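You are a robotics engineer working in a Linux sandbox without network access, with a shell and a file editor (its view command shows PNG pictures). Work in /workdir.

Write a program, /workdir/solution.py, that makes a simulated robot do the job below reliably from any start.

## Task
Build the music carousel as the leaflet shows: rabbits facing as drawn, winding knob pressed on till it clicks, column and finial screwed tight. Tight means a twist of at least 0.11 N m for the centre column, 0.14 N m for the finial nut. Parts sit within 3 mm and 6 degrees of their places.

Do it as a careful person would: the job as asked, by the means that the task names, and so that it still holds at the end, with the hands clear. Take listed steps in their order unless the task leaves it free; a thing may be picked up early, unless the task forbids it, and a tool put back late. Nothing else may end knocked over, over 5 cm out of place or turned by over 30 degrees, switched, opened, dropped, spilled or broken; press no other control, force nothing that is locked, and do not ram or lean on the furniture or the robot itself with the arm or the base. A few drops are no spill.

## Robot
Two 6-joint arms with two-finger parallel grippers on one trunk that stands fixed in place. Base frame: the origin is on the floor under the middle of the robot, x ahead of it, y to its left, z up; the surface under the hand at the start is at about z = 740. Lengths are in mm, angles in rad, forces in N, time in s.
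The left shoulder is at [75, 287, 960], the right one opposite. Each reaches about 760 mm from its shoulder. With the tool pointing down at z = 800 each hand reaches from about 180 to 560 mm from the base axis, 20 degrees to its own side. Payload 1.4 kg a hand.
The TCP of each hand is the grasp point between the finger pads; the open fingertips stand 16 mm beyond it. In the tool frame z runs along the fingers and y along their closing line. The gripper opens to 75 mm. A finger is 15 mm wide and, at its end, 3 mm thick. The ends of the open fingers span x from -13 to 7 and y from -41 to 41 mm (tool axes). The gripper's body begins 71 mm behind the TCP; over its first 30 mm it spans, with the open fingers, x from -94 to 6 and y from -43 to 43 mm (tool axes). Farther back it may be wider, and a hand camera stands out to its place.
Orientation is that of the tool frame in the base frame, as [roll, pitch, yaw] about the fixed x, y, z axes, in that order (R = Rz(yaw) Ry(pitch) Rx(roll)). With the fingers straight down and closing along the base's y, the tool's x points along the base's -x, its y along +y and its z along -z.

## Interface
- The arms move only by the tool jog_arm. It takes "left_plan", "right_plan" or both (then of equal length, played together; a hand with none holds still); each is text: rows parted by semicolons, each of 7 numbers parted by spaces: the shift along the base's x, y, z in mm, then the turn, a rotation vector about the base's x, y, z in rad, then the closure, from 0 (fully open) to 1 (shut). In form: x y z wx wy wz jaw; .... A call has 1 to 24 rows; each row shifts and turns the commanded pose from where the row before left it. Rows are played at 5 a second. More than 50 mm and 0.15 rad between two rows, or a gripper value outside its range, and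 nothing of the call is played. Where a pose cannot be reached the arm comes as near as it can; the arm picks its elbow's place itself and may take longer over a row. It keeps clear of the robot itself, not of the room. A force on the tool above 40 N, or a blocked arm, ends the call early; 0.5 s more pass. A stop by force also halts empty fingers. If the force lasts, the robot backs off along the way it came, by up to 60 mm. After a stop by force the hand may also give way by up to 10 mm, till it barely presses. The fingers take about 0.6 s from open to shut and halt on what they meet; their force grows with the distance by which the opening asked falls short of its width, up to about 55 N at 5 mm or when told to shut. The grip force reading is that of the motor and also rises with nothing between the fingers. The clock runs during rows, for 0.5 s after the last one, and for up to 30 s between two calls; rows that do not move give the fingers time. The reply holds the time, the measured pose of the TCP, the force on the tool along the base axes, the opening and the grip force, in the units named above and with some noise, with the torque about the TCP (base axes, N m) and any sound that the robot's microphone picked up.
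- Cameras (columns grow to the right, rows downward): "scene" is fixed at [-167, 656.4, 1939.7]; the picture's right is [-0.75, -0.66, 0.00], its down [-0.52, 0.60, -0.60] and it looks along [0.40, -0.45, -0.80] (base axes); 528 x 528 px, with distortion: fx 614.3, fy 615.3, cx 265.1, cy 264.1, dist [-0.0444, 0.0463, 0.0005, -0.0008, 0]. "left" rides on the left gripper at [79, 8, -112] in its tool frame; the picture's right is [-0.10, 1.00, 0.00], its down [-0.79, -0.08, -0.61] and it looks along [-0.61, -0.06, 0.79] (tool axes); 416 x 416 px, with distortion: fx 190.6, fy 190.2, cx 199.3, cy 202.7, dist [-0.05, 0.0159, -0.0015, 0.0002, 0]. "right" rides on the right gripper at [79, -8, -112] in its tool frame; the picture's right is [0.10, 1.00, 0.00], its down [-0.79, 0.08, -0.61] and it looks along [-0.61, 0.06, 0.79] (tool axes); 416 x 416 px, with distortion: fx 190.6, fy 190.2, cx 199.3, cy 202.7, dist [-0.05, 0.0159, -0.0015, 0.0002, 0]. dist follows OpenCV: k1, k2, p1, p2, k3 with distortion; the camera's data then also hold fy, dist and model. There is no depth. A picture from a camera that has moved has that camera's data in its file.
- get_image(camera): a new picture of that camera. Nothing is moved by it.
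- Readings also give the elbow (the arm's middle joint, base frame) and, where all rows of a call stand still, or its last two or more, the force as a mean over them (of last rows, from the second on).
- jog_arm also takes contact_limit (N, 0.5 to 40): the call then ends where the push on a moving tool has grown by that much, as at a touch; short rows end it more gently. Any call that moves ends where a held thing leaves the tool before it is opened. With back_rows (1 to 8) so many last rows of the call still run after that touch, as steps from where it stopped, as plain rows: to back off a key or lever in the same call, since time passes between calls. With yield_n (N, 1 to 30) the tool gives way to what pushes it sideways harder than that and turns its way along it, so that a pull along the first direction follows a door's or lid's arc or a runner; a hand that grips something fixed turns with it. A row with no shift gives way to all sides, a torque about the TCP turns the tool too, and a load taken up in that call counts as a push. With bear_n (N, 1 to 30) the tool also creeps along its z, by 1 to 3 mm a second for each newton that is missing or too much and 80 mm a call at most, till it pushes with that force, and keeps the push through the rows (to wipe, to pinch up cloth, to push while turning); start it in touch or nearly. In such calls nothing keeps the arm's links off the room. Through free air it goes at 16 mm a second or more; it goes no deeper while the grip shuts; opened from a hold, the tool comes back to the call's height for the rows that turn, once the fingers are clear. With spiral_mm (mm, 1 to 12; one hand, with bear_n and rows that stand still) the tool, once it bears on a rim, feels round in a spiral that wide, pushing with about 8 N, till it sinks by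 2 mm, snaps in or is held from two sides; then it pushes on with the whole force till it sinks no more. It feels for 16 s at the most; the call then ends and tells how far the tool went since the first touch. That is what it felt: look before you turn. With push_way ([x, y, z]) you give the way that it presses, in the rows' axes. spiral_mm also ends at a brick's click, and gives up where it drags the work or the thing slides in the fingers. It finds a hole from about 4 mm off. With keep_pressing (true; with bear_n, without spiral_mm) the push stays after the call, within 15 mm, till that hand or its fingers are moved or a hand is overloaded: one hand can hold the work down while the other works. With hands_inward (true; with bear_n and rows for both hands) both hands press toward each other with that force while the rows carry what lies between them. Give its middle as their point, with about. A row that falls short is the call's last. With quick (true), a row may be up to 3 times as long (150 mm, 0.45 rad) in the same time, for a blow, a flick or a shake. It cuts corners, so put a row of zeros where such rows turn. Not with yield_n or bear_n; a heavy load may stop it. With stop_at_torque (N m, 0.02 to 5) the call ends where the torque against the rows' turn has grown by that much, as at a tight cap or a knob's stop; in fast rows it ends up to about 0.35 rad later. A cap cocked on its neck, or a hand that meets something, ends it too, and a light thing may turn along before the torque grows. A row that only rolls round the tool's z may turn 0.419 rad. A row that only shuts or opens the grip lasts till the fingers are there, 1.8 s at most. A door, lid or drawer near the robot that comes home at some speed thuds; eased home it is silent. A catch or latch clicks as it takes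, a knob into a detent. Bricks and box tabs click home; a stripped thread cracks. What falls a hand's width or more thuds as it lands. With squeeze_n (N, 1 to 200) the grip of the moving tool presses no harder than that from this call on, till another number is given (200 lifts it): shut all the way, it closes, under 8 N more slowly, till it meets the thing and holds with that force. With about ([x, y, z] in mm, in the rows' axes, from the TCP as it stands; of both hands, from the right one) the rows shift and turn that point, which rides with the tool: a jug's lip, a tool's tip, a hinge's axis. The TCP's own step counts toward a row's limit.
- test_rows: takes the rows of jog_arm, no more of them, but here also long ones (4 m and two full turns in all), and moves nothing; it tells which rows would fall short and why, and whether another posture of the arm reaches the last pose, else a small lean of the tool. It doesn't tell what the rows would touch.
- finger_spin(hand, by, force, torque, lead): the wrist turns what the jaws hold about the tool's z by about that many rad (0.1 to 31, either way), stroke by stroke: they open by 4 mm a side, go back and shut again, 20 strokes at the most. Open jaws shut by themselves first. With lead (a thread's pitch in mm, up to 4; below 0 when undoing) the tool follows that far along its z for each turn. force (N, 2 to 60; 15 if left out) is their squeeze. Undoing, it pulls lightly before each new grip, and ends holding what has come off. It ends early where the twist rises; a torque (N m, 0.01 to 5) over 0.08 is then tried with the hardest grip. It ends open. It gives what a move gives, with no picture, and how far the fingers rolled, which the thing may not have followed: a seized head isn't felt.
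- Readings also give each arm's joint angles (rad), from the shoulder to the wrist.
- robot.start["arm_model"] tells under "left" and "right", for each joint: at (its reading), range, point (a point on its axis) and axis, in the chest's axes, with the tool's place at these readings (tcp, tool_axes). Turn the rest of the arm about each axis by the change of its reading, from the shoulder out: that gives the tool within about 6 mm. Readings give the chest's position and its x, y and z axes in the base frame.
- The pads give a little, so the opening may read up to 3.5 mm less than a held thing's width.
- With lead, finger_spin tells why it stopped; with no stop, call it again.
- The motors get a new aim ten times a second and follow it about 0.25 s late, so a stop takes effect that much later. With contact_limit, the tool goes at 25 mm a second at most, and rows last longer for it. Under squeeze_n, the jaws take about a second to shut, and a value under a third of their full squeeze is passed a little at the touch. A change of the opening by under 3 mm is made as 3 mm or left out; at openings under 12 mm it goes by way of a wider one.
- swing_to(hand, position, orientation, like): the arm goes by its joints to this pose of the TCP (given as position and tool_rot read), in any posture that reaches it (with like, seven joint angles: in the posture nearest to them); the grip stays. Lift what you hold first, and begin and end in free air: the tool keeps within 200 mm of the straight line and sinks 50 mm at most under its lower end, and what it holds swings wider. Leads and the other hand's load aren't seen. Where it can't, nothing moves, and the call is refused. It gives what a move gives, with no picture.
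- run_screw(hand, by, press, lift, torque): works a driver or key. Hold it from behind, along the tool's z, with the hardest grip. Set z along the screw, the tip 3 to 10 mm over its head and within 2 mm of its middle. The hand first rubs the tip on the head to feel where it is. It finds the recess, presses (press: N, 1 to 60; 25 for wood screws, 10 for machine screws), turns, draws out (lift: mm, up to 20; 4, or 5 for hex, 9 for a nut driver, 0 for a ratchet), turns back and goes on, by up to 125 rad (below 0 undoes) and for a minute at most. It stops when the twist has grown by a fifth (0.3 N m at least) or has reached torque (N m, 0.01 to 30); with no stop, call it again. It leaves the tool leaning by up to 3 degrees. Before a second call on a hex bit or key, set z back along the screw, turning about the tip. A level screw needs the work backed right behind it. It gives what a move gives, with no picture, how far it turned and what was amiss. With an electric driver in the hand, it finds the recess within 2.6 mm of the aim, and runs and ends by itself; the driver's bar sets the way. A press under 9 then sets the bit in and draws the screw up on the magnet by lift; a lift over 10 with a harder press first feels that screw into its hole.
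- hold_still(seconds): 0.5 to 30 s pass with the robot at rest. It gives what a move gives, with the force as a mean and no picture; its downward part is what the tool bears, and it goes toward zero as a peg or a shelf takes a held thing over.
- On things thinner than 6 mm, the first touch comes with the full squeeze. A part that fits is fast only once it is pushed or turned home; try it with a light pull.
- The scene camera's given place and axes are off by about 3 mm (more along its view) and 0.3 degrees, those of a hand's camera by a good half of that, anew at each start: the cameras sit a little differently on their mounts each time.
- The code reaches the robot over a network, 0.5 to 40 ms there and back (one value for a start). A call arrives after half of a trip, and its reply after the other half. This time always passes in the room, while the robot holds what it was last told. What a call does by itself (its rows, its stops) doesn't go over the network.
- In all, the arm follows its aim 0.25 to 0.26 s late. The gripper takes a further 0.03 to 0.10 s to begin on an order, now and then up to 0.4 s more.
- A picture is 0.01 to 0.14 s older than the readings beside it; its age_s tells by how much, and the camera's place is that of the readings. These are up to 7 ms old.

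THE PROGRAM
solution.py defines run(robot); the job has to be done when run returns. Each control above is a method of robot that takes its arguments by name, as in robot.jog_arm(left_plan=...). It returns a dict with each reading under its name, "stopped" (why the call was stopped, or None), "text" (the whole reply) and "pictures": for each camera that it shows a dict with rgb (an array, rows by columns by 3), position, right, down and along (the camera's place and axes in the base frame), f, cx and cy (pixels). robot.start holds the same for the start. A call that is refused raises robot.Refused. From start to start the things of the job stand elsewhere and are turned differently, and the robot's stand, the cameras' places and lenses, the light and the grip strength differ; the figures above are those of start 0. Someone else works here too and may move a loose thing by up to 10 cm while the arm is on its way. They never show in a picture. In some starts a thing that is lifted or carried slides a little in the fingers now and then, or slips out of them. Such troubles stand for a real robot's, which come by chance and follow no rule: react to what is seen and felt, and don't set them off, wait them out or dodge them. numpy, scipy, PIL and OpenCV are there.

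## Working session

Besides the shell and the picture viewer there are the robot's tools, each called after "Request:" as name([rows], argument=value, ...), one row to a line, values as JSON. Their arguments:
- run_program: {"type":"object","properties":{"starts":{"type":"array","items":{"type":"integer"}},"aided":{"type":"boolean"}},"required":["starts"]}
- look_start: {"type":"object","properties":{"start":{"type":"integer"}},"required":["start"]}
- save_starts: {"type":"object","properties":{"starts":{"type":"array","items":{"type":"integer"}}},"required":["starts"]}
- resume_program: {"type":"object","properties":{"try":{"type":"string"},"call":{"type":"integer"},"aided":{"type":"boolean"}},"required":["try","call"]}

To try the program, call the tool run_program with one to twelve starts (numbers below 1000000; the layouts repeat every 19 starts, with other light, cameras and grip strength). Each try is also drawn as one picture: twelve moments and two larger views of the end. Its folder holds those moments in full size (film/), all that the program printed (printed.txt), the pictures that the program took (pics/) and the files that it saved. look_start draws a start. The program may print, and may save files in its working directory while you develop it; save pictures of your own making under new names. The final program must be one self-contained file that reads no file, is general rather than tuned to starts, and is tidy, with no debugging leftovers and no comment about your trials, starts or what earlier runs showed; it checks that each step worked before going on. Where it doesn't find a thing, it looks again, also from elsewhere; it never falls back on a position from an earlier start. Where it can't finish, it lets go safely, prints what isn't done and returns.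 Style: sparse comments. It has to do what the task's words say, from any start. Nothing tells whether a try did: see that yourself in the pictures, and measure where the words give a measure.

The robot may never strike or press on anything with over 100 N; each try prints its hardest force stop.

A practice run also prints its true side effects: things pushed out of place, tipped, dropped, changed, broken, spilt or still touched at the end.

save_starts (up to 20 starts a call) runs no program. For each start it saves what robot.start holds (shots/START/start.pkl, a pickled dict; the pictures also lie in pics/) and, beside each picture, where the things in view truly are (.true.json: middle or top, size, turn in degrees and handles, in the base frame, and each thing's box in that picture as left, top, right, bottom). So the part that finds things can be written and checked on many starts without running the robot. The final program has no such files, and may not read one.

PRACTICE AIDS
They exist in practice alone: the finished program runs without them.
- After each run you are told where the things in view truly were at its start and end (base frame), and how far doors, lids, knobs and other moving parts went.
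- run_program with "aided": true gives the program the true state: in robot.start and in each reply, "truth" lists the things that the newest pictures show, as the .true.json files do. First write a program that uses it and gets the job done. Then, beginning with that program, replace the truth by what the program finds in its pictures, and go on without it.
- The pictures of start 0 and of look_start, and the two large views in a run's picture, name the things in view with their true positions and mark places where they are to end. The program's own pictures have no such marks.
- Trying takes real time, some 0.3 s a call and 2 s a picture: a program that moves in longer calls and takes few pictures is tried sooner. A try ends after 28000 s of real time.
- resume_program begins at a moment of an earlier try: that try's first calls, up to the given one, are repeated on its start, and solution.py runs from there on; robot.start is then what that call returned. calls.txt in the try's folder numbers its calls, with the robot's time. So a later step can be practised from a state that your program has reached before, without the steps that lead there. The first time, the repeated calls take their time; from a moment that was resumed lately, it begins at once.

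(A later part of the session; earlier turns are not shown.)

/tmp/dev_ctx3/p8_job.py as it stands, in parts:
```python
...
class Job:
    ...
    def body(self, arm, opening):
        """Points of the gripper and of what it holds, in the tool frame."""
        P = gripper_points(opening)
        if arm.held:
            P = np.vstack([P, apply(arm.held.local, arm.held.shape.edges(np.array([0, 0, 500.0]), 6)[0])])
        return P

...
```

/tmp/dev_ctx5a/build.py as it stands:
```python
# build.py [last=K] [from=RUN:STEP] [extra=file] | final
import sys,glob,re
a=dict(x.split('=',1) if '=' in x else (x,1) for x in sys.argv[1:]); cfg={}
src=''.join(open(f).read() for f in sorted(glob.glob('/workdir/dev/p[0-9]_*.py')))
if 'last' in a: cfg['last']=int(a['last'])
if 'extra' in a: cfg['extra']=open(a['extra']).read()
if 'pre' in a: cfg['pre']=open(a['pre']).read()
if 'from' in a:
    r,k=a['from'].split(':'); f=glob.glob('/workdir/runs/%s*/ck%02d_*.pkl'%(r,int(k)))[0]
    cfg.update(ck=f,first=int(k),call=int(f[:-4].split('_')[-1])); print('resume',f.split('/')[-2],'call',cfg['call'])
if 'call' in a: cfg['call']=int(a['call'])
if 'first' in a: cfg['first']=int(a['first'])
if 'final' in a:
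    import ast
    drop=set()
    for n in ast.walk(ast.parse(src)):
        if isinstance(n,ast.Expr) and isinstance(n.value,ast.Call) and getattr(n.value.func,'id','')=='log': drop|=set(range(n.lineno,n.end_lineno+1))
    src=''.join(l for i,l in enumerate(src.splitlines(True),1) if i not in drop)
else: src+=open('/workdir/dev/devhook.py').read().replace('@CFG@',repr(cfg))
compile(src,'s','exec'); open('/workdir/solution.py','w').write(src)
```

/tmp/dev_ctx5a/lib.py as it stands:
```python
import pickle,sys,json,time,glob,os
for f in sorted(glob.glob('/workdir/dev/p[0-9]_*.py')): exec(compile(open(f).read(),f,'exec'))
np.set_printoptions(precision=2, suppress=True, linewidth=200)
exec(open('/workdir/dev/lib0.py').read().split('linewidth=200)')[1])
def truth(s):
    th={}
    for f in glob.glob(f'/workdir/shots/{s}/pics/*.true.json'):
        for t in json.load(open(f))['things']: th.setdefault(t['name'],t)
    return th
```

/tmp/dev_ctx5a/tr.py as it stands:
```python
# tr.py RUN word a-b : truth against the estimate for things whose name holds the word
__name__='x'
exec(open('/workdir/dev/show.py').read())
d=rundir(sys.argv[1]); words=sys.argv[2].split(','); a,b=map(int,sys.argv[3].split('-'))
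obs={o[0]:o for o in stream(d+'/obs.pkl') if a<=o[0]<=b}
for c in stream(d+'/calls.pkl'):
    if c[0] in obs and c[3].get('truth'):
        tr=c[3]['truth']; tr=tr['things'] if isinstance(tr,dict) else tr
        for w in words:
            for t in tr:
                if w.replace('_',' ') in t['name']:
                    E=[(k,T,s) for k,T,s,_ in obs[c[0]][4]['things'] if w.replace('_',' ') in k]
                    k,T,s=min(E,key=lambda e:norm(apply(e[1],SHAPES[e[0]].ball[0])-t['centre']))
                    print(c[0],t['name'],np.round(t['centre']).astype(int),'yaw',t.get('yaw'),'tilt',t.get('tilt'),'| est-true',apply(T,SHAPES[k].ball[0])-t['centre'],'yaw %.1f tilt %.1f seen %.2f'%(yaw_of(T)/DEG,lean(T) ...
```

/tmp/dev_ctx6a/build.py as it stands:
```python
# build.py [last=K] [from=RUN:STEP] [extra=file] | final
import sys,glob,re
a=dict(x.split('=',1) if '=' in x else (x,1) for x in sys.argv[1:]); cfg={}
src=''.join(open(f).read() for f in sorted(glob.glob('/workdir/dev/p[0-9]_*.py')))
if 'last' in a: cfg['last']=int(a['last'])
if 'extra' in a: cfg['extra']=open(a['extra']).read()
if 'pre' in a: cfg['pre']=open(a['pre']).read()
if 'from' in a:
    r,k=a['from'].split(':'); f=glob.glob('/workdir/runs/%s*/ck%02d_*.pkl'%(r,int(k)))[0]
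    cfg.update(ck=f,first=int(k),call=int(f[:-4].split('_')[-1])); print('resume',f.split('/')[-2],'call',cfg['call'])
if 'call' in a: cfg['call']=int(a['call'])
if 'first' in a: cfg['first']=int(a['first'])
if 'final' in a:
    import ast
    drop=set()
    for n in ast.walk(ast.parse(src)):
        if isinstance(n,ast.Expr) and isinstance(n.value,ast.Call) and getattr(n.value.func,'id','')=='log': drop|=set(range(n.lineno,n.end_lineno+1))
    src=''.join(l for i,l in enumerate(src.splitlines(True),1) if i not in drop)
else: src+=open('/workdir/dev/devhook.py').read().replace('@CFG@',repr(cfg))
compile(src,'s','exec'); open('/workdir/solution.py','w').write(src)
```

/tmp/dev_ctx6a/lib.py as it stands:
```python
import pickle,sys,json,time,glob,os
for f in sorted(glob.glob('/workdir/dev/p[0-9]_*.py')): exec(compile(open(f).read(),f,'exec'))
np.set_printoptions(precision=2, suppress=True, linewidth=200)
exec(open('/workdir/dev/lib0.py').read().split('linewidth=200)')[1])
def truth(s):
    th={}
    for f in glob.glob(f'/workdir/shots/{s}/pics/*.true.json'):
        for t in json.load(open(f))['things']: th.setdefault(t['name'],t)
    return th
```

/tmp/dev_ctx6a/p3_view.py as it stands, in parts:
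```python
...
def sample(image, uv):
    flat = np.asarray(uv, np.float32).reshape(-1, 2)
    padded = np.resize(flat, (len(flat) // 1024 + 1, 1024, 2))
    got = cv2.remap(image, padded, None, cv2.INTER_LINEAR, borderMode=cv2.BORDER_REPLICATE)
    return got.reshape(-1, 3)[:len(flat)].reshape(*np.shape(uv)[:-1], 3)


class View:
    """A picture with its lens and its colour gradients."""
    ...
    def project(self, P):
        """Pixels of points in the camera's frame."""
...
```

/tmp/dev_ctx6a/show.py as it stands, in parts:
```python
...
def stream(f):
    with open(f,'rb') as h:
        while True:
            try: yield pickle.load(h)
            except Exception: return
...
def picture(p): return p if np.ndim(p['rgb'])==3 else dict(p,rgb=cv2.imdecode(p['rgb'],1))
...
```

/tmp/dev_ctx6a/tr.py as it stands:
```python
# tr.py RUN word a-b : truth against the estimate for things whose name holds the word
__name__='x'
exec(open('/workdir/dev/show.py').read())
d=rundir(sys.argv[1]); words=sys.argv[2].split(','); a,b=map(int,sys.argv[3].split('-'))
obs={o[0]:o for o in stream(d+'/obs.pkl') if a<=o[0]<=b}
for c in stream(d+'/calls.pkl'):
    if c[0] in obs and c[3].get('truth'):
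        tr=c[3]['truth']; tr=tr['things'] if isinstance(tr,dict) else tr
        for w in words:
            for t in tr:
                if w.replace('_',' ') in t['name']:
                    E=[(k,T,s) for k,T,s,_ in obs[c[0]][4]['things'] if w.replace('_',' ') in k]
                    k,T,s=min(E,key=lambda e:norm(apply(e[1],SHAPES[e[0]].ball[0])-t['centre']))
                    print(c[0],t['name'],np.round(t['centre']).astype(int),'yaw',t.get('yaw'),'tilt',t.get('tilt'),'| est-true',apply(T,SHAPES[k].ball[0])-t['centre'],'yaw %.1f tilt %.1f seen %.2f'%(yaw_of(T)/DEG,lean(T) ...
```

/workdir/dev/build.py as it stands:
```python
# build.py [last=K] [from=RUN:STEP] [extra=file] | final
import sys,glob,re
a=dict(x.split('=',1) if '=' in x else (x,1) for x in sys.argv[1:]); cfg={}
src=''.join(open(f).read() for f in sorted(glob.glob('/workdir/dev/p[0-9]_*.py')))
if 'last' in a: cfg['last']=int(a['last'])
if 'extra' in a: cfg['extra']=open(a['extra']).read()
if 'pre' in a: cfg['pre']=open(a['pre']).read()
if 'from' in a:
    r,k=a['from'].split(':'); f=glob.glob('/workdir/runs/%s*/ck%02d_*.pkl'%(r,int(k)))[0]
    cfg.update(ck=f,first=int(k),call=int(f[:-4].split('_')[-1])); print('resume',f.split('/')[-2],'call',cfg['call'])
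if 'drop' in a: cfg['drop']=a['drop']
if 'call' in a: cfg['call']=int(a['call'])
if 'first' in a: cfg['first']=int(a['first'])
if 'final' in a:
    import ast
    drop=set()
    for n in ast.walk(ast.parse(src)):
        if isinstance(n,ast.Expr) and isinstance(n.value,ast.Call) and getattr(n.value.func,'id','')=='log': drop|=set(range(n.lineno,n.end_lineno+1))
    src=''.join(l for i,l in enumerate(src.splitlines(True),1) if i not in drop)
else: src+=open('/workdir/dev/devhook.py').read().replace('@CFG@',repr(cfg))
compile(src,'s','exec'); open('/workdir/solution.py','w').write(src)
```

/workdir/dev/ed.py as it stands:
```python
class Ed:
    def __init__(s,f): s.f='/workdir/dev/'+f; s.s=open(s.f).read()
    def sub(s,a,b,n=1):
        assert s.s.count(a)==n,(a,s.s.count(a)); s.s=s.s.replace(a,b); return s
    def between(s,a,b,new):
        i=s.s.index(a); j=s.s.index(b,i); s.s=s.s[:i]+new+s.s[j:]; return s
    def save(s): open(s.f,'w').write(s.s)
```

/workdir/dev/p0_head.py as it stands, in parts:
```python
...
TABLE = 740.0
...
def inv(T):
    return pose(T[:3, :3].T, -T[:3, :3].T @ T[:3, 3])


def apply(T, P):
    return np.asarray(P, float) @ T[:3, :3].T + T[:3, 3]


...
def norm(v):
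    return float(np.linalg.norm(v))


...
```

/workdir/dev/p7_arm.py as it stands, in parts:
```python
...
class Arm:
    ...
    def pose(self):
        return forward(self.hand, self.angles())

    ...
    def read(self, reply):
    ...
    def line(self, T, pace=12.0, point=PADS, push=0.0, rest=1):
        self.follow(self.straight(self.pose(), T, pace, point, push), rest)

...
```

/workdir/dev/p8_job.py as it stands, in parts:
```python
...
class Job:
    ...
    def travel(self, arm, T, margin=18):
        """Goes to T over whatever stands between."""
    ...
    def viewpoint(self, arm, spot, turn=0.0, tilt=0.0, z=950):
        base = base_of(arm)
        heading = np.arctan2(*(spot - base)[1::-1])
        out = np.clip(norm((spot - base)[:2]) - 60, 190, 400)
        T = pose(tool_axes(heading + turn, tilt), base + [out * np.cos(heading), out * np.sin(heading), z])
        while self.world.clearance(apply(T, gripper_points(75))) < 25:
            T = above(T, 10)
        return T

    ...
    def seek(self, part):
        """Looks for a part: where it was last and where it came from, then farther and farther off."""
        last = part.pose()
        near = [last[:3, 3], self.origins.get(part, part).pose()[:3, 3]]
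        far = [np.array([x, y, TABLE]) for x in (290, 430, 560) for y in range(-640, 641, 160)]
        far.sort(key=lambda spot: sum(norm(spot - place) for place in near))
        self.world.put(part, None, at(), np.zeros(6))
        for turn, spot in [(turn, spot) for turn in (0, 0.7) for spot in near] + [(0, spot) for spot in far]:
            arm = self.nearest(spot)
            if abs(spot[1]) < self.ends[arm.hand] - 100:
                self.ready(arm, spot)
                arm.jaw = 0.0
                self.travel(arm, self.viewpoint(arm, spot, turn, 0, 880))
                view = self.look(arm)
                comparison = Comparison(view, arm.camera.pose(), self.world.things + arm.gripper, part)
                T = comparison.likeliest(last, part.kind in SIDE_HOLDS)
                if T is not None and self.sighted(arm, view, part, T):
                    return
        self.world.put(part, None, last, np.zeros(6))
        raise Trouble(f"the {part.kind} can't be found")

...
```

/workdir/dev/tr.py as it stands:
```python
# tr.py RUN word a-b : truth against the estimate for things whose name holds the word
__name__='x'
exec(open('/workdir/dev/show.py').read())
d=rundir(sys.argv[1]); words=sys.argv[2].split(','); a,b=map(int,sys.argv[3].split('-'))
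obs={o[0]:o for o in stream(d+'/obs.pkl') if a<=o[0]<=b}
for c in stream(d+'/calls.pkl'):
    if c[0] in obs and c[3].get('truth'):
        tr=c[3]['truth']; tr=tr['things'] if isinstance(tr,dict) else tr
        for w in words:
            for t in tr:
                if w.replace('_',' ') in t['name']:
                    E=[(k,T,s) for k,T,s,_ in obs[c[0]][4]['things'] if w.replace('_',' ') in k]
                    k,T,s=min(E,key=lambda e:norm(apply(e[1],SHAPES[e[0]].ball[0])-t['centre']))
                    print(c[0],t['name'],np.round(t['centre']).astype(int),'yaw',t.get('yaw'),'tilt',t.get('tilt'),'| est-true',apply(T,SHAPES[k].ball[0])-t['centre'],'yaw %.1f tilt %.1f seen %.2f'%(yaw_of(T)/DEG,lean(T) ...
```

View /workdir/v/a.png

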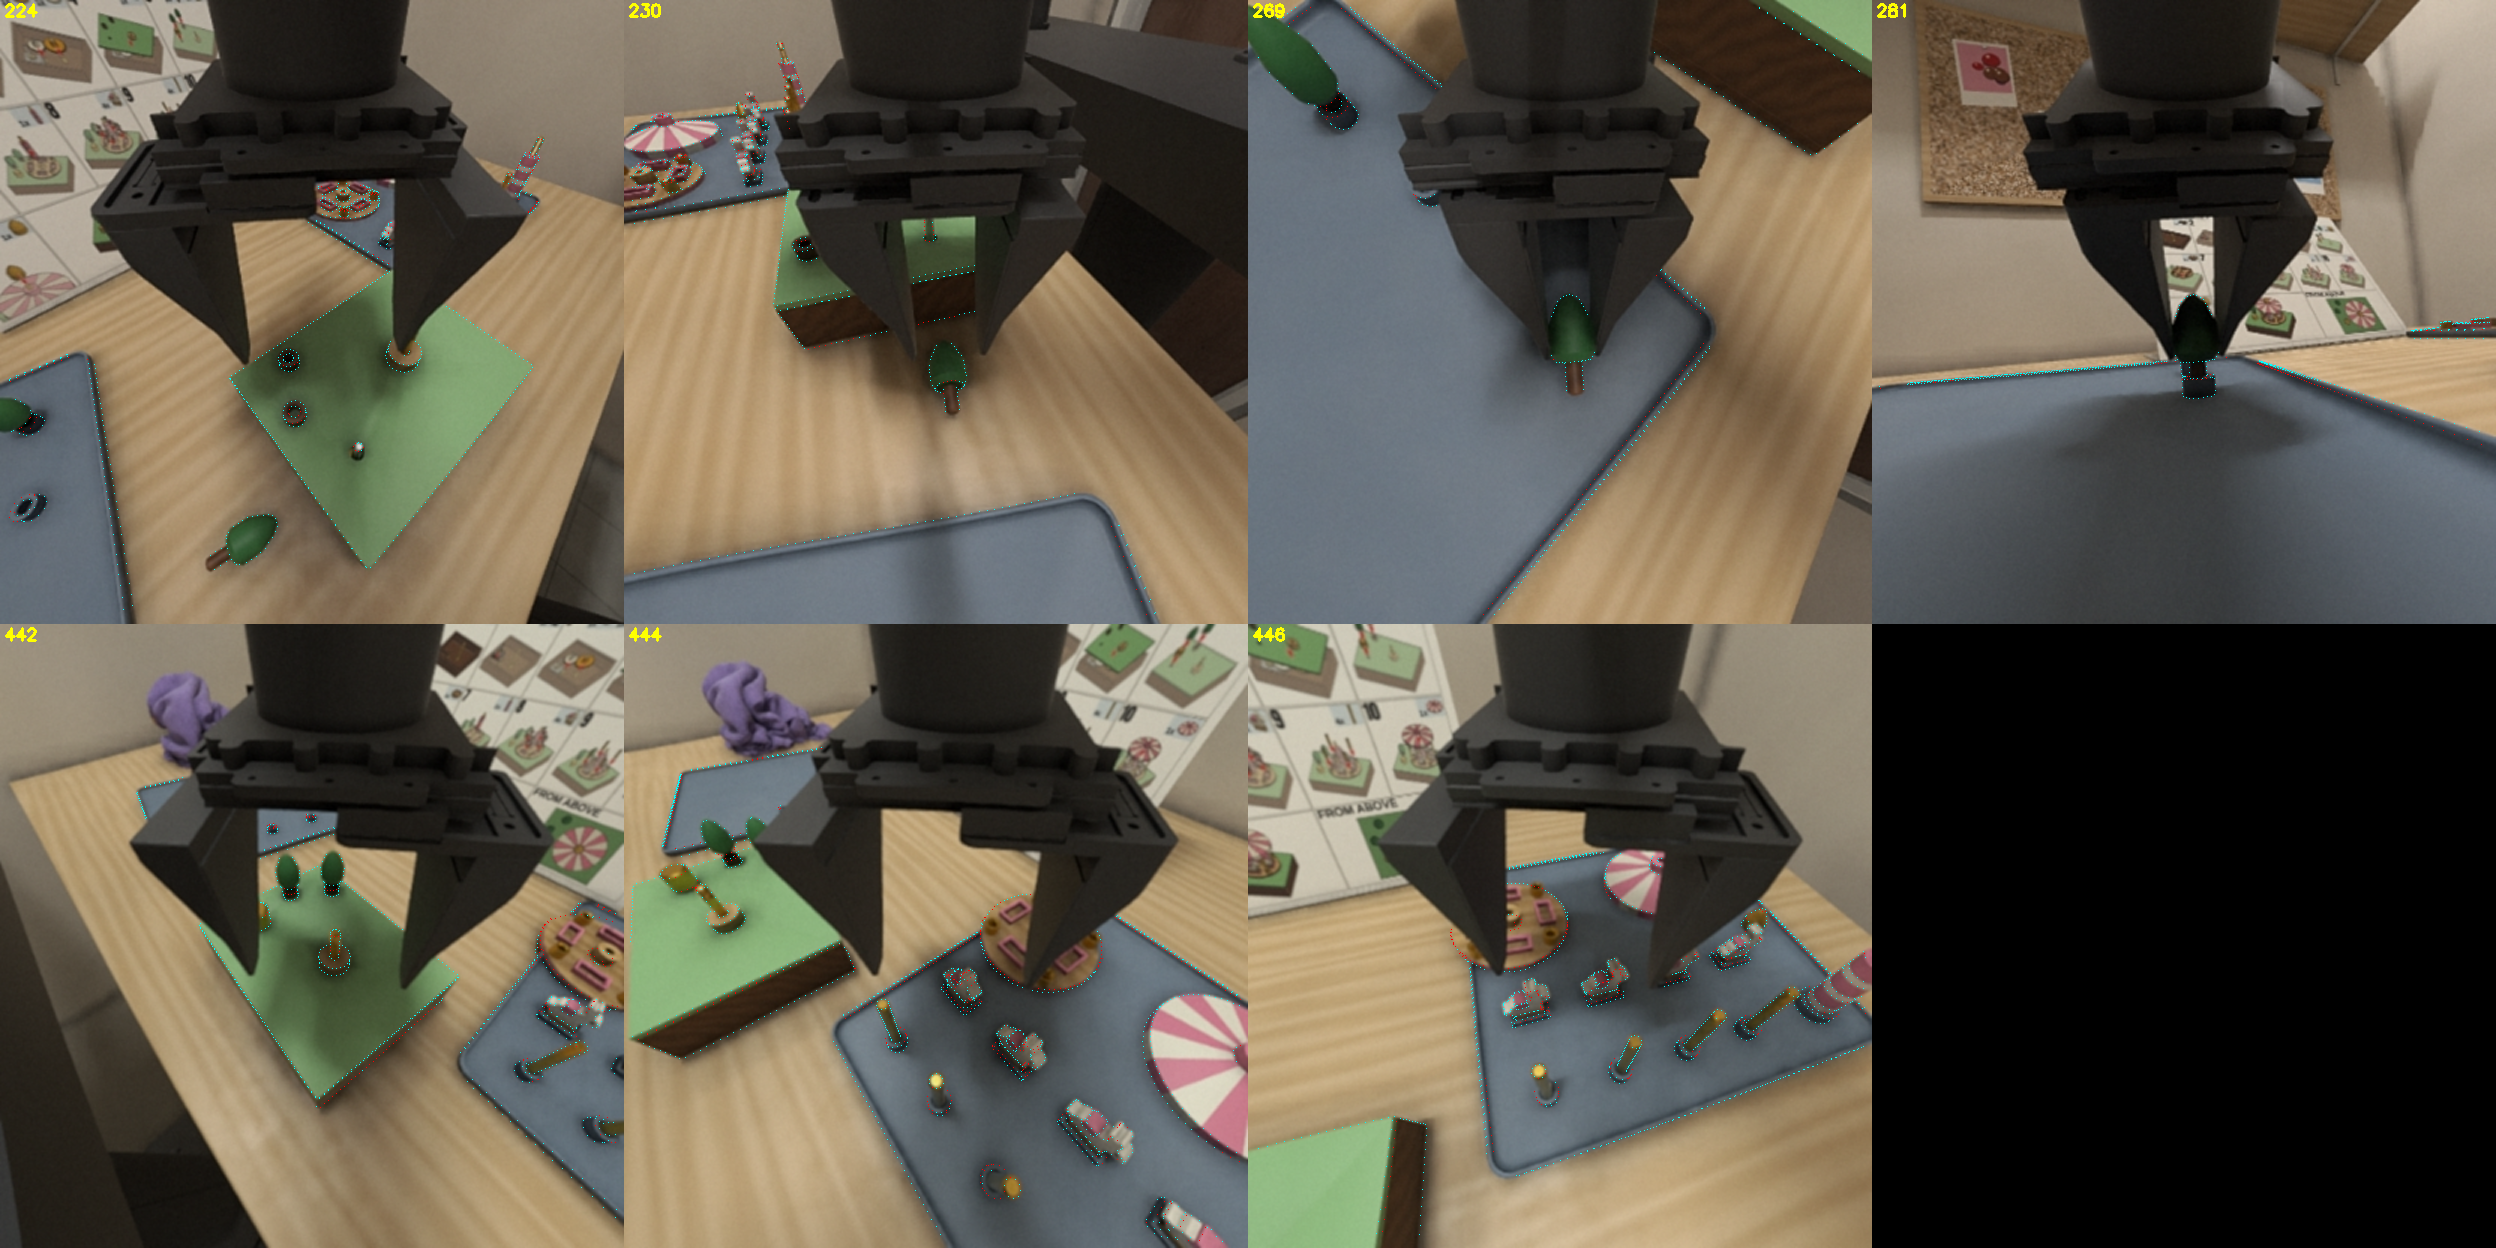

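```bash
cd /workdir && python - <<'E'
exec(open('/workdir/dev/ed.py').read())
e=Ed('p8_job.py')
e.sub('''        out = np.clip(norm((spot - base)[:2]) - 60, 190, 400)
''','''        wanted = norm((spot - base)[:2]) - 50
        out = np.clip(wanted, 190, 400)
        tilt += np.clip((wanted - out) / 250, 0, 0.4)
''')
e.sub('''        far = [np.array([x, y, TABLE]) for x in (290, 430, 560) for y in range(-640, 641, 160)]
''','''        ys = [body.pose()[1, 3] for body in self.bodies]
        far = [np.array([x, y, TABLE]) for x in (290, 430, 560) for y in np.arange(min(ys) - 130, max(ys) + 160, 150)]
''')
e.sub('self.travel(arm, self.viewpoint(arm, spot, turn, 0, 880))','self.travel(arm, self.viewpoint(arm, spot, turn, 0, 900))')
e.save()
E
python dev/build.py from=026_start2:8 drop=all
```

```text
resume 026_start2 call 421
```

Request:
resume_program(try="026_start2", call=421, aided=true)

```text
start 2: the program ran to its end; ended at 4453 s after 1929 calls; force stops 0; side effects: none; picture: runs/027_start2/film.png
truly, at the start (base frame, mm): music box case middle [530.0, 33.0, 785.0], turned -91.0 degrees; clockwork movement middle [356.0, 254.0, 773.0], turned -103.0 degrees; small gear middle [378.0, 326.0, 752.0], turned -103.0 degrees; large gear middle [402.0, 408.0, 752.0], turned -103.0 degrees; carousel deck middle [554.0, 377.0, 756.0], turned -103.0 degrees; carousel turntable middle [596.0, -237.0, 754.0], turned -92.0 degrees; little tree middle [479.0, 231.0, 769.0], turned -103.0 degrees; little tree middle [547.0, 215.0, 769.0], turned -103.0 degrees; wooden rabbit middle [477.0, -203.0, 768.0], turned -92.0 degrees; brass pole middle [412.0, -201.0, 779.0], turned -92.0 degrees; wooden rabbit middle [475.0, -268.0, 768.0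], turned -92.0 degrees; brass pole middle [410.0, -256.0, 779.0], turned -92.0 degrees; wooden rabbit middle [473.0, -333.0, 768.0], turned -92.0 degrees; brass pole middle [409.0, -311.0, 779.0], turned -92.0 degrees; wooden rabbit middle [471.0, -398.0, 768.0], turned -92.0 degrees; brass pole middle [407.0, -366.0, 779.0], turned -92.0 degrees
truly, at the end (base frame, mm): music box case middle [354.0, -15.0, 785.0], turned -95.0 degrees; carousel deck middle [354.0, -15.0, 789.0], turned -95.0 degrees; carousel turntable middle [352.0, -35.0, 809.0], turned -96.0 degrees; wooden rabbit middle [448.0, -66.0, 745.0], turned -81.0 degrees; brass pole middle [410.0, -205.0, 779.0], turned -75.0 degrees; wooden rabbit middle [348.0, -70.0, 829.0], turned -6.0 degrees; brass pole middle [411.0, -256.0, 779.0], turned -73.0 degrees; brass pole middle [438.0, -291.0, 749.0], turned 164.0 degrees; wooden rabbit middle [443.0, -398.0, 750.0], turned -170.0 degrees; brass pole middle [405.0, -363.0, 779.0], turned -89.0 degrees; striped canopy middle [353.0, -35.0, 887.0], turned -102.0 degrees; finial nut middle [353.0, -35.0, 918.0], turned -13.0 degrees; right carousel tray middle [519.0, -320.0, 748.0], turned -92.0 degrees
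given up the rabbit is out of reach
given up there is no way to carry the rabbit
given up the pole can't be found
given up the pole can't be found
given up the pole can't be found
given up the pole can't be found
```

```bash
cd /workdir && dev/L 027 -E "====|DROPP|TROUBLE|GIVEN|placed|>>|sighted|\] way" | cut -c1-135 | awk '{ $2=""; print }' | head -130
```

```text
[421  ==== step 8 mount turntable real 0
[421  way turntable 2.67 right [21. 0.1 1.1 0.9 0.7 -0.1 -0.4] [20.8 0.8 0.5 1.9 0.4 0.1 0.3]
[431  DROPPING turntable row 4 of 5 [ 602.91 -220.78 744.94]
[434  TROUBLE the turntable has slipped out
[442  sighted turntable [ 599.98 -220.6 744.72] 0.33 0.85 224.25 0.8
[444  sighted turntable [ 599.31 -220.65 745.06] 0.28 0.83 263.45 0.84
[444  way turntable 2.66 right [21.2 0.1 1.1 1. 0.7 -0.1 -0.4] [20.8 0.8 0.5 1.9 0.4 0.1 0.3]
[469  placed turntable [ 0.41 0.41 0.43 0.2 0.11 -11.63] 0.62 662.29 0.93
[469  TROUBLE the turntable is turned
[475  sighted turntable [353.78 -25.23 800.58] 0.15 0.59 414.04 0.93
[477  sighted turntable [353.39 -24.82 801. ] 0.45 0.68 384.53 0.93
[477  way turntable 0.47 right [6.7 0.7 0.7 1.5 0.8 0. 0.2] [6.8 0.8 0.7 1.6 0.8 0. 0. ]
[497  placed turntable [ 0.05 -0.12 0.7 0.17 -0.16 0.24] 0.68 572.69 0.93
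[497  ==== step 9 screw_on column real 185
[497  way column 0.29 right [ 6.9 -0.3 0.6 1.7 0.7 -0. -0.1] [6.9 0.8 0.6 1.4 1. 0. 0. ]
[507  DROPPING column row 6 of 21 [ 417.05 -425.27 765.63]
[509  TROUBLE the column has slipped out
[517  sighted column [ 458.26 -407.73 757.96] 90.73 0.76 126.57 0.98
[519  sighted column [ 458.53 -407.13 757.91] 90.76 0.88 131.02 0.86
[519  way column 10.78 right [ 0. -0.2 0.8 1.7 0.7 0. 1.4] [ 0. 0.2 1.2 0.9 1.1 -0. -1.3]
[550  way column 4.67 right [-32. -0.1 1.2 1. 1. -0.6 1.5] [58.3 1.1 1.1 1.3 -0.2 0.2 0.2]
[577  way column 0.72 left [ 7.1 -0.1 0.4 2.1 0.6 -0. -0.1] [ 6.6 -0.8 0.8 1.1 1.1 -0. 0. ]
[608  placed column [-0.19 0.06 -0.23 -0.59 -0.11 -0. ] 0.57 146.18 0.54
[667  >> jog_arm stopped in row 22 (right hand): the torque grew by the amount asked; the commanded pose is now the measured one
[680  ==== step 10 mount rabbit real 698
[680  way rabbit 3.59 right [-14. 0.4 1. 1.2 1.1 0.2 -1.1] [-13.7 1. 0.8 1.3 1.2 0.2 -0.5]
[692  DROPPING rabbit row 5 of 24 [ 487.09 -189.56 764.95]
[693  >> jog_arm None ['heard: thud']
[694  >> jog_arm None ['right hand out of reach, approached as far as the arm can: row 3 (row 3: joint 4 at its end (1 is at the
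[694  TROUBLE the rabbit has slipped out
[703  sighted rabbit [ 546.6 -345.93 760.09] 6.46 0.13 40.31 -0.4
[707  sighted rabbit [ 546.49 -346.23 759.71] 4.95 0.06 35.49 -0.45
[711  sighted rabbit [ 549.34 -347.56 759.77] 3.19 0.09 46.73 -0.5
[715  sighted rabbit [ 549.14 -347.6 759.54] 2.33 0.11 41.86 -0.51
[719  sighted rabbit [ 530.6 -339.73 758.93] 0.19 0.07 75.97 -0.43
[723  sighted rabbit [ 534.26 -339.76 758. ] 0.03 0.05 76.58 -0.49
[727  sighted rabbit [ 538.1 -348.2 760.21] 2.54 0.04 45.21 -0.62
[731  sighted rabbit [ 348.67 -257.56 745.35] 90.0 0.01 109.55 -0.41
[735  sighted rabbit [ 425.43 -247. 750.08] 0.22 0.0 63.87 -0.23
[743  sighted rabbit [ 389.56 -176.53 769.89] 90.08 0.0 0.0 0.0
[749  sighted rabbit [ 455.64 -358.21 745.09] 1.89 0.0 60.16 -0.38
[753  sighted rabbit [ 431.79 -346.54 745.86] 1.65 0.2 34.29 0.37
[755  sighted rabbit [ 431.8 -346.53 745.86] 1.66 0.0 72.37 -0.62
[759  sighted rabbit [ 451.74 -624.7 740. ] 0.0 0.0 32.55 -0.89
[765  sighted rabbit [ 447.28 -302.58 768.22] 90.81 0.0 0.0 0.0
[771  sighted rabbit [ 521.11 -438.14 748.67] 0.0 0.06 35.26 -0.13
[776  sighted rabbit [ 551.08 -270.89 757.63] 0.61 0.0 0.0 0.0
[780  sighted rabbit [ 518.24 -345.22 763.4 ] 90.0 0.0 0.0 0.0
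[784  sighted rabbit [ 435.51 -339.52 745.12] 0.0 0.0 0.0 0.0
[788  sighted rabbit [486.76 619.54 740. ] 0.14 0.03 43.44 0.55
[790  sighted rabbit [486.76 619.54 740. ] 0.18 0.04 13.54 0.34
[794  sighted rabbit [356.43 223.51 739.68] 6.78 0.31 125.64 -0.38
[798  sighted rabbit [487.43 650.27 742.75] 4.7 0.38 36.07 0.34
[800  sighted rabbit [487.76 648.37 744.21] 4.48 0.24 19.15 0.37
[800  way rabbit 11.92 left [28.2 0.6 1.2 0.7 1. -0.4 -0.9] [28.2 -0.2 0.5 2.1 0.7 -0.5 -1.6]
[812  TROUBLE the rabbit isn't between the fingers
[820  sighted rabbit [474.89 632.53 738.89] 3.5 0.21 66.4 0.59
[822  sighted rabbit [474.53 632.1 738.53] 3.39 0.23 17.96 0.36
[822  way rabbit 3.83 left [20.5 0.6 1. 1.1 0.8 -0.3 -1. ] [20.8 -0.9 0.4 1.8 0.6 0.2 0.7]
[828  TROUBLE the rabbit isn't between the fingers
[836  sighted rabbit [469.62 643.47 742.49] 9.45 0.37 88.18 0.55
[838  sighted rabbit [469.58 643.25 742.69] 9.36 0.26 22.95 0.41
[838  way rabbit 3.95 left [16.7 0.7 1. 1.1 0.8 -0.2 -1.2] [20.8 -0.9 0.4 1.8 0.6 0.2 0.7]
[840  TROUBLE the rabbit isn't where it was
[847  sighted rabbit [465.34 653.92 743.59] 7.1 0.32 76.52 0.33
[849  sighted rabbit [465.32 653.93 743.61] 7.1 0.05 22.97 0.15
[854  sighted rabbit [ 541.6 -343.3 760.45] 4.34 0.07 46.02 -0.43
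[859  sighted rabbit [482.71 602.63 740. ] 0.23 0.07 50.39 0.5
[861  sighted rabbit [482.71 602.63 740. ] 0.18 0.05 14.62 0.61
[861  way rabbit 5.28 left [20.8 0.6 1.2 0.8 1.1 -0.4 -1.4] [20.8 -0.9 0.4 1.8 0.6 0.2 0.7]
[864  TROUBLE the rabbit is out of reach
[864  GIVEN UP the rabbit is out of reach
[865  ==== step 11 mount rabbit real 1661
[865  way rabbit 3.14 right [-14. -0.1 0.8 1.5 0.8 -0.2 1.5] [-14.1 0.5 0.8 1.3 1.2 -0.2 0.6]
[873  DROPPING rabbit row 3 of 5 [ 482.61 -254.02 745.13]
[876  TROUBLE the rabbit has slipped out
[884  sighted rabbit [ 483.69 -254.07 746.08] 2.57 0.63 79.25 0.66
[886  sighted rabbit [ 483.56 -253.51 746.55] 2.12 0.81 90.23 0.92
[886  way rabbit 3.12 right [-15.5 -0.1 0.8 1.6 0.8 -0.3 1.5] [-14.1 0.5 0.8 1.3 1.2 -0.2 0.6]
[915  placed rabbit [-0.58 0.21 0.76 0.65 -1.22 -1.9 ] 0.7 64.94 0.58
[915  ==== step 12 mount rabbit real 1764
[915  way rabbit 4.6 right [21. 0. 0.8 1.5 0.8 0.4 1.6] [21.1 0.6 0.6 1.6 0.8 -0.3 -0.9]
[926  DROPPING rabbit row 0 of 24 [ 483.74 -319.01 765.68]
[928  TROUBLE the rabbit has slipped out
[936  sighted rabbit [ 636.71 -338.51 745.81] 0.6 0.0 0.0 0.0
[940  sighted rabbit [ 548.08 -358.72 763.7 ] 7.43 0.04 24.73 -0.2
[944  sighted rabbit [ 546.08 -360.2 758.89] 1.15 0.04 31.13 0.2
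[948  sighted rabbit [ 545.96 -360.14 759.75] 3.13 0.06 28.05 0.1
[952  sighted rabbit [ 559.1 -377.08 764.53] 89.66 0.2 47.17 0.28
[956  sighted rabbit [ 349.49 -281.74 745.35] 90.01 0.01 100.25 -0.48
[960  sighted rabbit [ 483.62 -320.53 746.44] 19.93 0.69 62.33 0.86
[962  sighted rabbit [ 484.49 -319.25 747.8 ] 22.68 0.9 73.91 0.91
[962  way rabbit 14.15 right [20. 0. 0.5 2.1 0.1 0.4 1.6] [21.1 0.6 0.6 1.6 0.8 -0.3 -0.8]
[987  placed rabbit [ 0.21 -0.08 -0.01 0.44 1.24 -0.63] 0.57 98.4 0.44
[987  ==== step 13 mount rabbit real 1910
[987  way rabbit 5.7 right [21. -0.3 0.8 1.4 1. -0.4 -1.8] [20.8 0.9 0.6 1.5 0.8 0.3 0.9]
[999  DROPPING rabbit row 8 of 24 [ 486.12 -385.19 765.28]
[1000  >> jog_arm None ['heard: thud']
[1001  >> jog_arm None ['right hand out of reach, approached as far as the arm can: row 2 (row 2: joint 4 at its end (1 is at the
[1001  TROUBLE the rabbit has slipped out
[1010  sighted rabbit [ 470.5 -378. 752.09] 92.47 0.69 126.12 0.96
[1012  sighted rabbit [ 470.5 -377.33 752.43] 92.03 0.85 95.0 0.91
[1012  way rabbit 13.18 right [ 0. -0.2 0.9 1.5 0.8 0. -0.3] [-0.1 0.2 1.1 1. 1. -0. -1. ]
[1018  TROUBLE the rabbit isn't between the fingers
[1026  sighted rabbit [ 467.27 -385.64 753.03] 93.14 0.78 112.72 0.96
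[1028  sighted rabbit [ 467.82 -384.55 752.86] 93.6 0.85 95.22 0.94
[1028  way rabbit 8.7 right [ 0. -0.2 0.9 1.5 0.8 -0. 0. ] [-0. 0.1 1. 1.2 1. 0. 1.4]
[1035  TROUBLE the rabbit isn't between the fingers
[1043  sighted rabbit [ 465.32 -395.71 750.87] 90.71 0.72 91.71 0.95
[1045  sighted rabbit [ 465.22 -395.79 751.29] 91.85 0.83 93.64 0.9
[1045  way rabbit 9.68 right [ 0. -0.3 0.8 1.5 0.8 0. 0.5] [-0. 0. 1.2 0.9 1.1 0. 1.3]
[1051  TROUBLE the rabbit isn't between the fingers
[1059  sighted rabbit [ 459.45 -407.07 751.19] 88.73 0.75 114.28 0.96
[1061  sighted rabbit [ 458.72 -406.95 751.96] 90.33 0.84 81.93 0.88
[1061  TROUBLE there is no way to carry the rabbit
[1061  GIVEN UP there is no way to carry the rabbit
[1061  ==== step 14 mount pole real 2051
[1061  way pole 0.27 right [6.9 0.3 0.6 1.7 0.7 0. 0. ] [6.9 0.6 0.6 1.4 1. 0. 0.2]
[1070  DROPPING pole row 5 of 13 [ 418.97 -188.83 765.74]
[1072  TROUBLE the pole has slipped out
[1142  TROUBLE the pole can't be found
[1210  TROUBLE the pole can't be found
[1257  sighted pole [ 436.08 -271.51 748.97] 92.09 0.0 0.0 0.0
[1281  TROUBLE the pole can't be found
[1328  sighted pole [ 436.26 -272.02 748.94] 92.13 0.0 0.0 0.0
[1352  TROUBLE the pole can't be found
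[1352  GIVEN UP the pole can't be found
[1352  ==== step 15 mount pole real 2579
[1352  way pole 0.68 right [6.9 0.1 0.6 1.8 0.7 0. 0.1] [6.9 0.7 0.8 1.1 1.1 0. 0. ]
[1362  DROPPING pole row 2 of 24 [ 418.67 -243.81 765.99]
```

```bash
cd /workdir && python - <<'E'
__name__='x'
exec(open('/workdir/dev/show.py').read())
for n,name,kw,rep,cmd in stream('runs/027_start2/calls.pkl'):
    if n in (1018,1035,1051): print(n,rep['right_opening'],rep['right_grasp_force'])
    if n in (700,701,1010,1017,1034,1078,1080,1370,1660,1900) and rep.get('truth'):
        tr=rep['truth']; tr=tr['things'] if isinstance(tr,dict) else tr
        print(n,[(t['name'][-6:],np.round(t['centre']).astype(int).tolist(),t.get('tilt')) for t in tr if t['name'][-4:] in('bbit','pole')])
E
dev/L 027 -A12 "^\[45[89]" | head -20 | cut -c1-120; python dev/tr.py 027 turntable 452-469 | cut -c1-120; RAW=1 python dev/show.py 027 1.2 4 0 701 705 709 1017 1034 1078 1080 1082
```

```text
700 [('rabbit', [448, -66, 745], 90), ('s pole', [412, -201, 779], 0), ('rabbit', [475, -268, 768], 0), ('s pole', [410, -256, 779], 0), ('rabbit', [473, -333, 768], 0), ('s pole', [409, -311, 779], 0), ('rabbit', [471, -398, 768], 0), ('s pole', [404, -363, 779], 9)]
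701 [('rabbit', [448, -66, 745], 90), ('s pole', [412, -201, 779], 0), ('rabbit', [475, -268, 768], 0), ('s pole', [410, -256, 779], 0), ('rabbit', [473, -333, 768], 0), ('s pole', [409, -311, 779], 0), ('rabbit', [471, -398, 768], 0), ('s pole', [404, -363, 779], 9)]
1010 [('rabbit', [448, -66, 745], 90), ('s pole', [412, -201, 779], 0), ('rabbit', [348, -70, 829], 0), ('s pole', [410, -256, 779], 0), ('rabbit', [388, -39, 829], 0), ('s pole', [409, -311, 779], 0), ('rabbit', [437, -392, 750], 90), ('s pole', [404, -363, 779], 9)]
1017 [('rabbit', [448, -66, 745], 90), ('s pole', [412, -201, 779], 0), ('rabbit', [348, -70, 829], 0), ('s pole', [410, -256, 779], 0), ('rabbit', [388, -39, 829], 0), ('s pole', [409, -311, 779], 0), ('rabbit', [437, -392, 750], 90), ('s pole', [404, -363, 779], 9)]
1018 30.9 33.9
1034 [('rabbit', [448, -66, 745], 90), ('s pole', [412, -201, 779], 0), ('rabbit', [348, -70, 829], 0), ('s pole', [410, -256, 779], 0), ('rabbit', [388, -39, 829], 0), ('s pole', [409, -311, 779], 0), ('rabbit', [434, -392, 750], 90), ('s pole', [404, -363, 779], 9)]
1035 26.6 32.3
1051 25.2 33.8
1078 [('rabbit', [448, -66, 745], 90), ('s pole', [410, -205, 779], 9), ('rabbit', [348, -70, 829], 0), ('s pole', [411, -256, 779], 0), ('rabbit', [388, -39, 829], 0), ('s pole', [409, -311, 779], 0), ('rabbit', [443, -398, 750], 90), ('s pole', [405, -363, 779], 9)]
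1080 [('rabbit', [448, -66, 745], 90), ('s pole', [410, -205, 779], 9), ('rabbit', [348, -70, 829], 0), ('s pole', [411, -256, 779], 0), ('rabbit', [388, -39, 829], 0), ('s pole', [409, -311, 779], 0), ('rabbit', [443, -398, 750], 90), ('s pole', [405, -363, 779], 9)]
1370 [('rabbit', [448, -66, 745], 90), ('s pole', [410, -205, 779], 9), ('rabbit', [348, -70, 829], 0), ('s pole', [411, -256, 779], 0), ('rabbit', [388, -39, 829], 0), ('s pole', [409, -311, 779], 0), ('rabbit', [443, -398, 750], 90), ('s pole', [405, -363, 779], 9)]
1660 [('rabbit', [448, -66, 745], 90), ('s pole', [410, -205, 779], 9), ('rabbit', [348, -70, 829], 0), ('s pole', [411, -256, 779], 0), ('rabbit', [388, -39, 829], 0), ('s pole', [438, -291, 749], 90), ('rabbit', [443, -398, 750], 90), ('s pole', [405, -363, 779], 9)]
1900 [('rabbit', [448, -66, 745], 90), ('s pole', [410, -205, 779], 9), ('rabbit', [348, -70, 829], 0), ('s pole', [411, -256, 779], 0), ('rabbit', [388, -39, 829], 0), ('s pole', [438, -291, 749], 90), ('rabbit', [443, -398, 750], 90), ('s pole', [405, -363, 779], 9)]
453 carousel turntable [ 593 -237  754] yaw -92.0 tilt 0 | est-true [ 6.72 16.44 -0.19] yaw -90.6 tilt 0.1 seen 0.72
455 carousel turntable [ 590 -237  769] yaw -92.0 tilt 1 | est-true [ 7.24 16.07  0.04] yaw -90.6 tilt 0.9 seen 0.65
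457 carousel turntable [355 -36 862] yaw -100.0 tilt 1 | est-true [ 1.37 10.11 -0.49] yaw -95.5 tilt 0.5 seen 0.42
460 carousel turntable [352 -35 842] yaw -98.0 tilt 1 | est-true [1.22 9.56 0.41] yaw -94.5 tilt 0.2 seen 0.45
463 carousel turntable [352 -35 810] yaw -107.0 tilt 2 | est-true [ 1.09 10.01 -0.93] yaw -93.6 tilt 0.3 seen 0.19
467 carousel turntable [353 -35 809] yaw -107.0 tilt 0 | est-true [ 0.63 10.07 -0.12] yaw -94.9 tilt 0.6 seen 0.28
469 carousel turntable [353 -35 809] yaw -107.0 tilt 0 | est-true [0.86 9.72 0.2 ] yaw -105.5 tilt 0.0 seen 0.62
[701, 705, 709, 1017, 1034, 1078, 1080, 1082]
```

View /workdir/v/a.png

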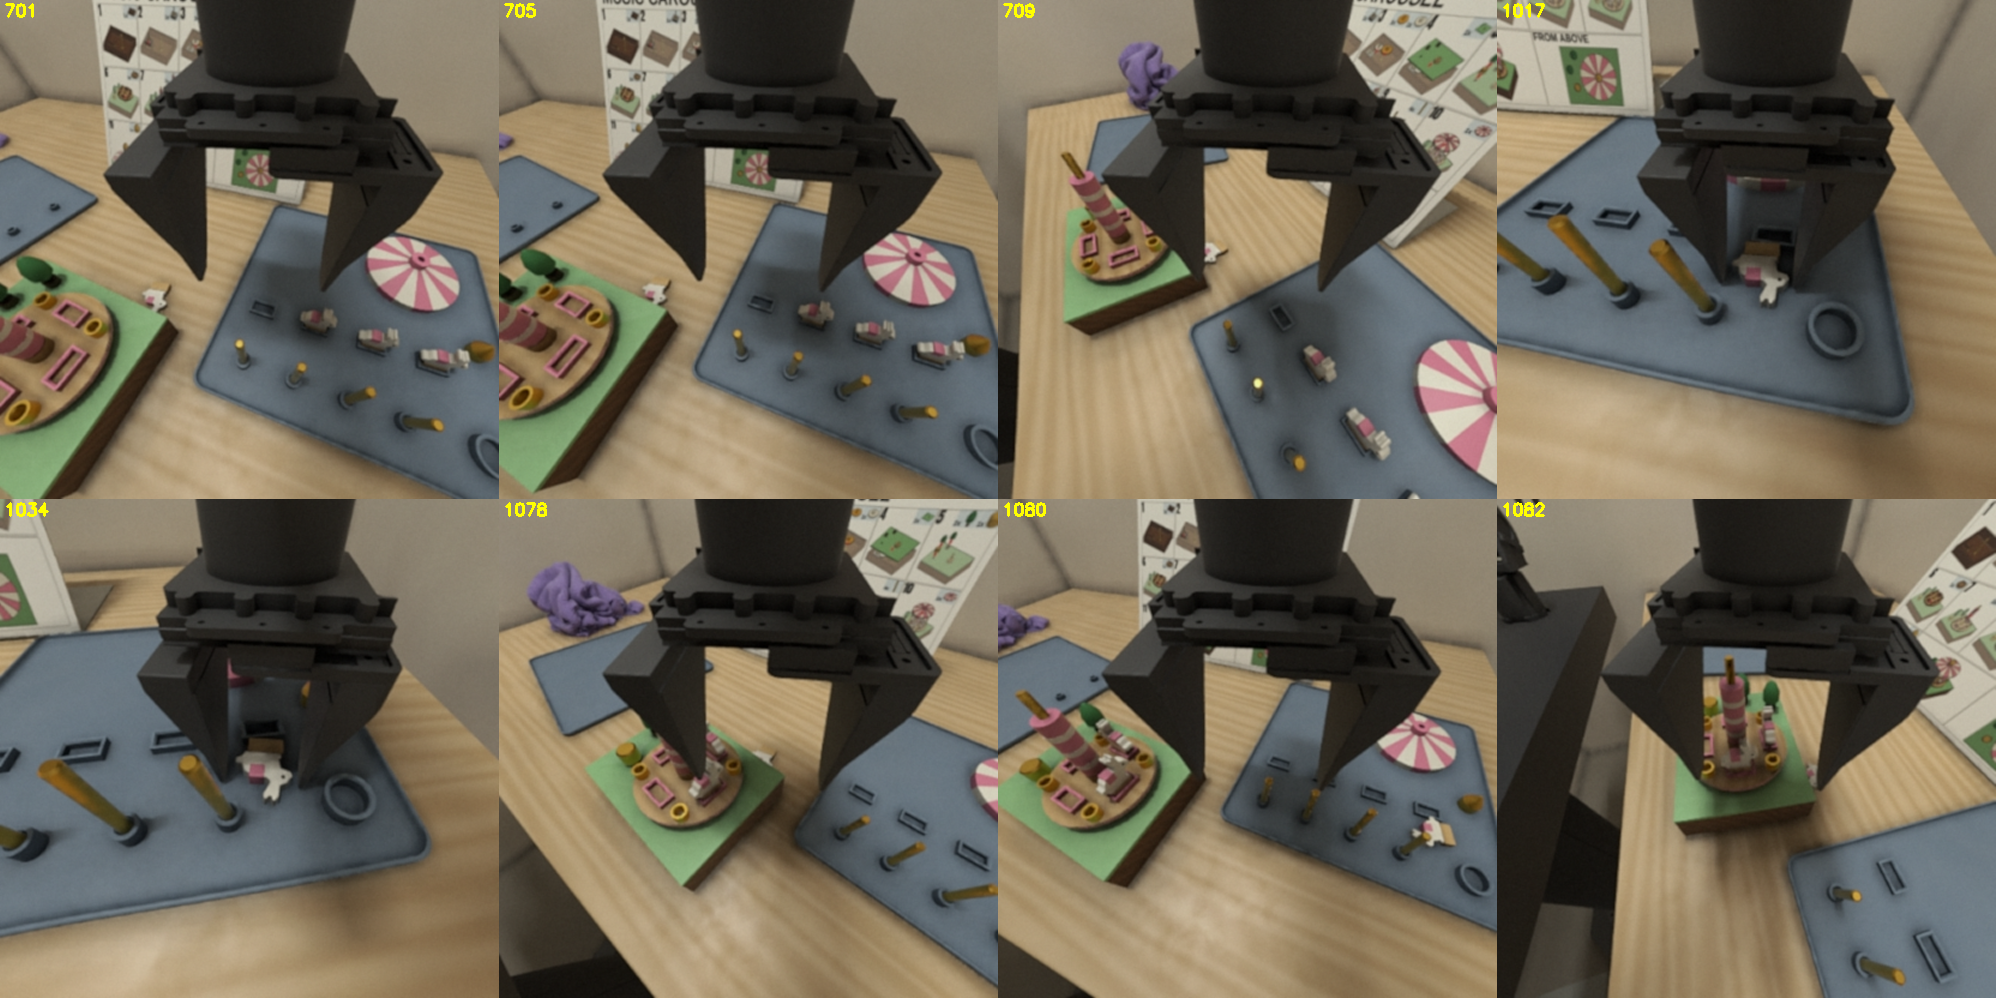

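```bash
cd /workdir && python - <<'E'
__name__='x'
exec(open('/workdir/dev/show.py').read())
def log(*a): print(*a)
d='runs/027_start2'
want=(1017,1034,1050,1012,1080,701)
calls={c[0]:c for c in stream(d+'/calls.pkl') if c[0] in want}; obs={o[0]:o for o in stream(d+'/obs.pkl') if o[0] in want}
ims=[]
for n in (1017,1034,1050,1012):
    _,hand,before,cam,st,dt=obs[n]; v=View(picture(calls[n][3]['pictures'][hand]))
    T=[T for k,T,_,_ in st['things'] if k=='rabbit'][3]
    # rectified onto the rabbit's upper face
    y=5*np.sign(T[2,1]); X,Z=np.meshgrid(np.arange(-30,30,0.125),np.arange(55,-10,-0.125))
    im=sample(v.rgb,v.project(apply(inv(cam)@T,np.dstack([X,X*0+y,Z])))).astype(np.uint8)[...,::-1].copy()
    for g in range(-30,31,10): cv2.line(im,((g+30)*8,0),((g+30)*8,519),(0,255,0),1)
    for g in range(0,51,10): cv2.line(im,(0,(55-g)*8),(479,(55-g)*8),(0,255,0),1)
    ims.append(im)
cv2.imwrite('v/a.png',np.hstack(ims))
E
```

```text
(no output)
```

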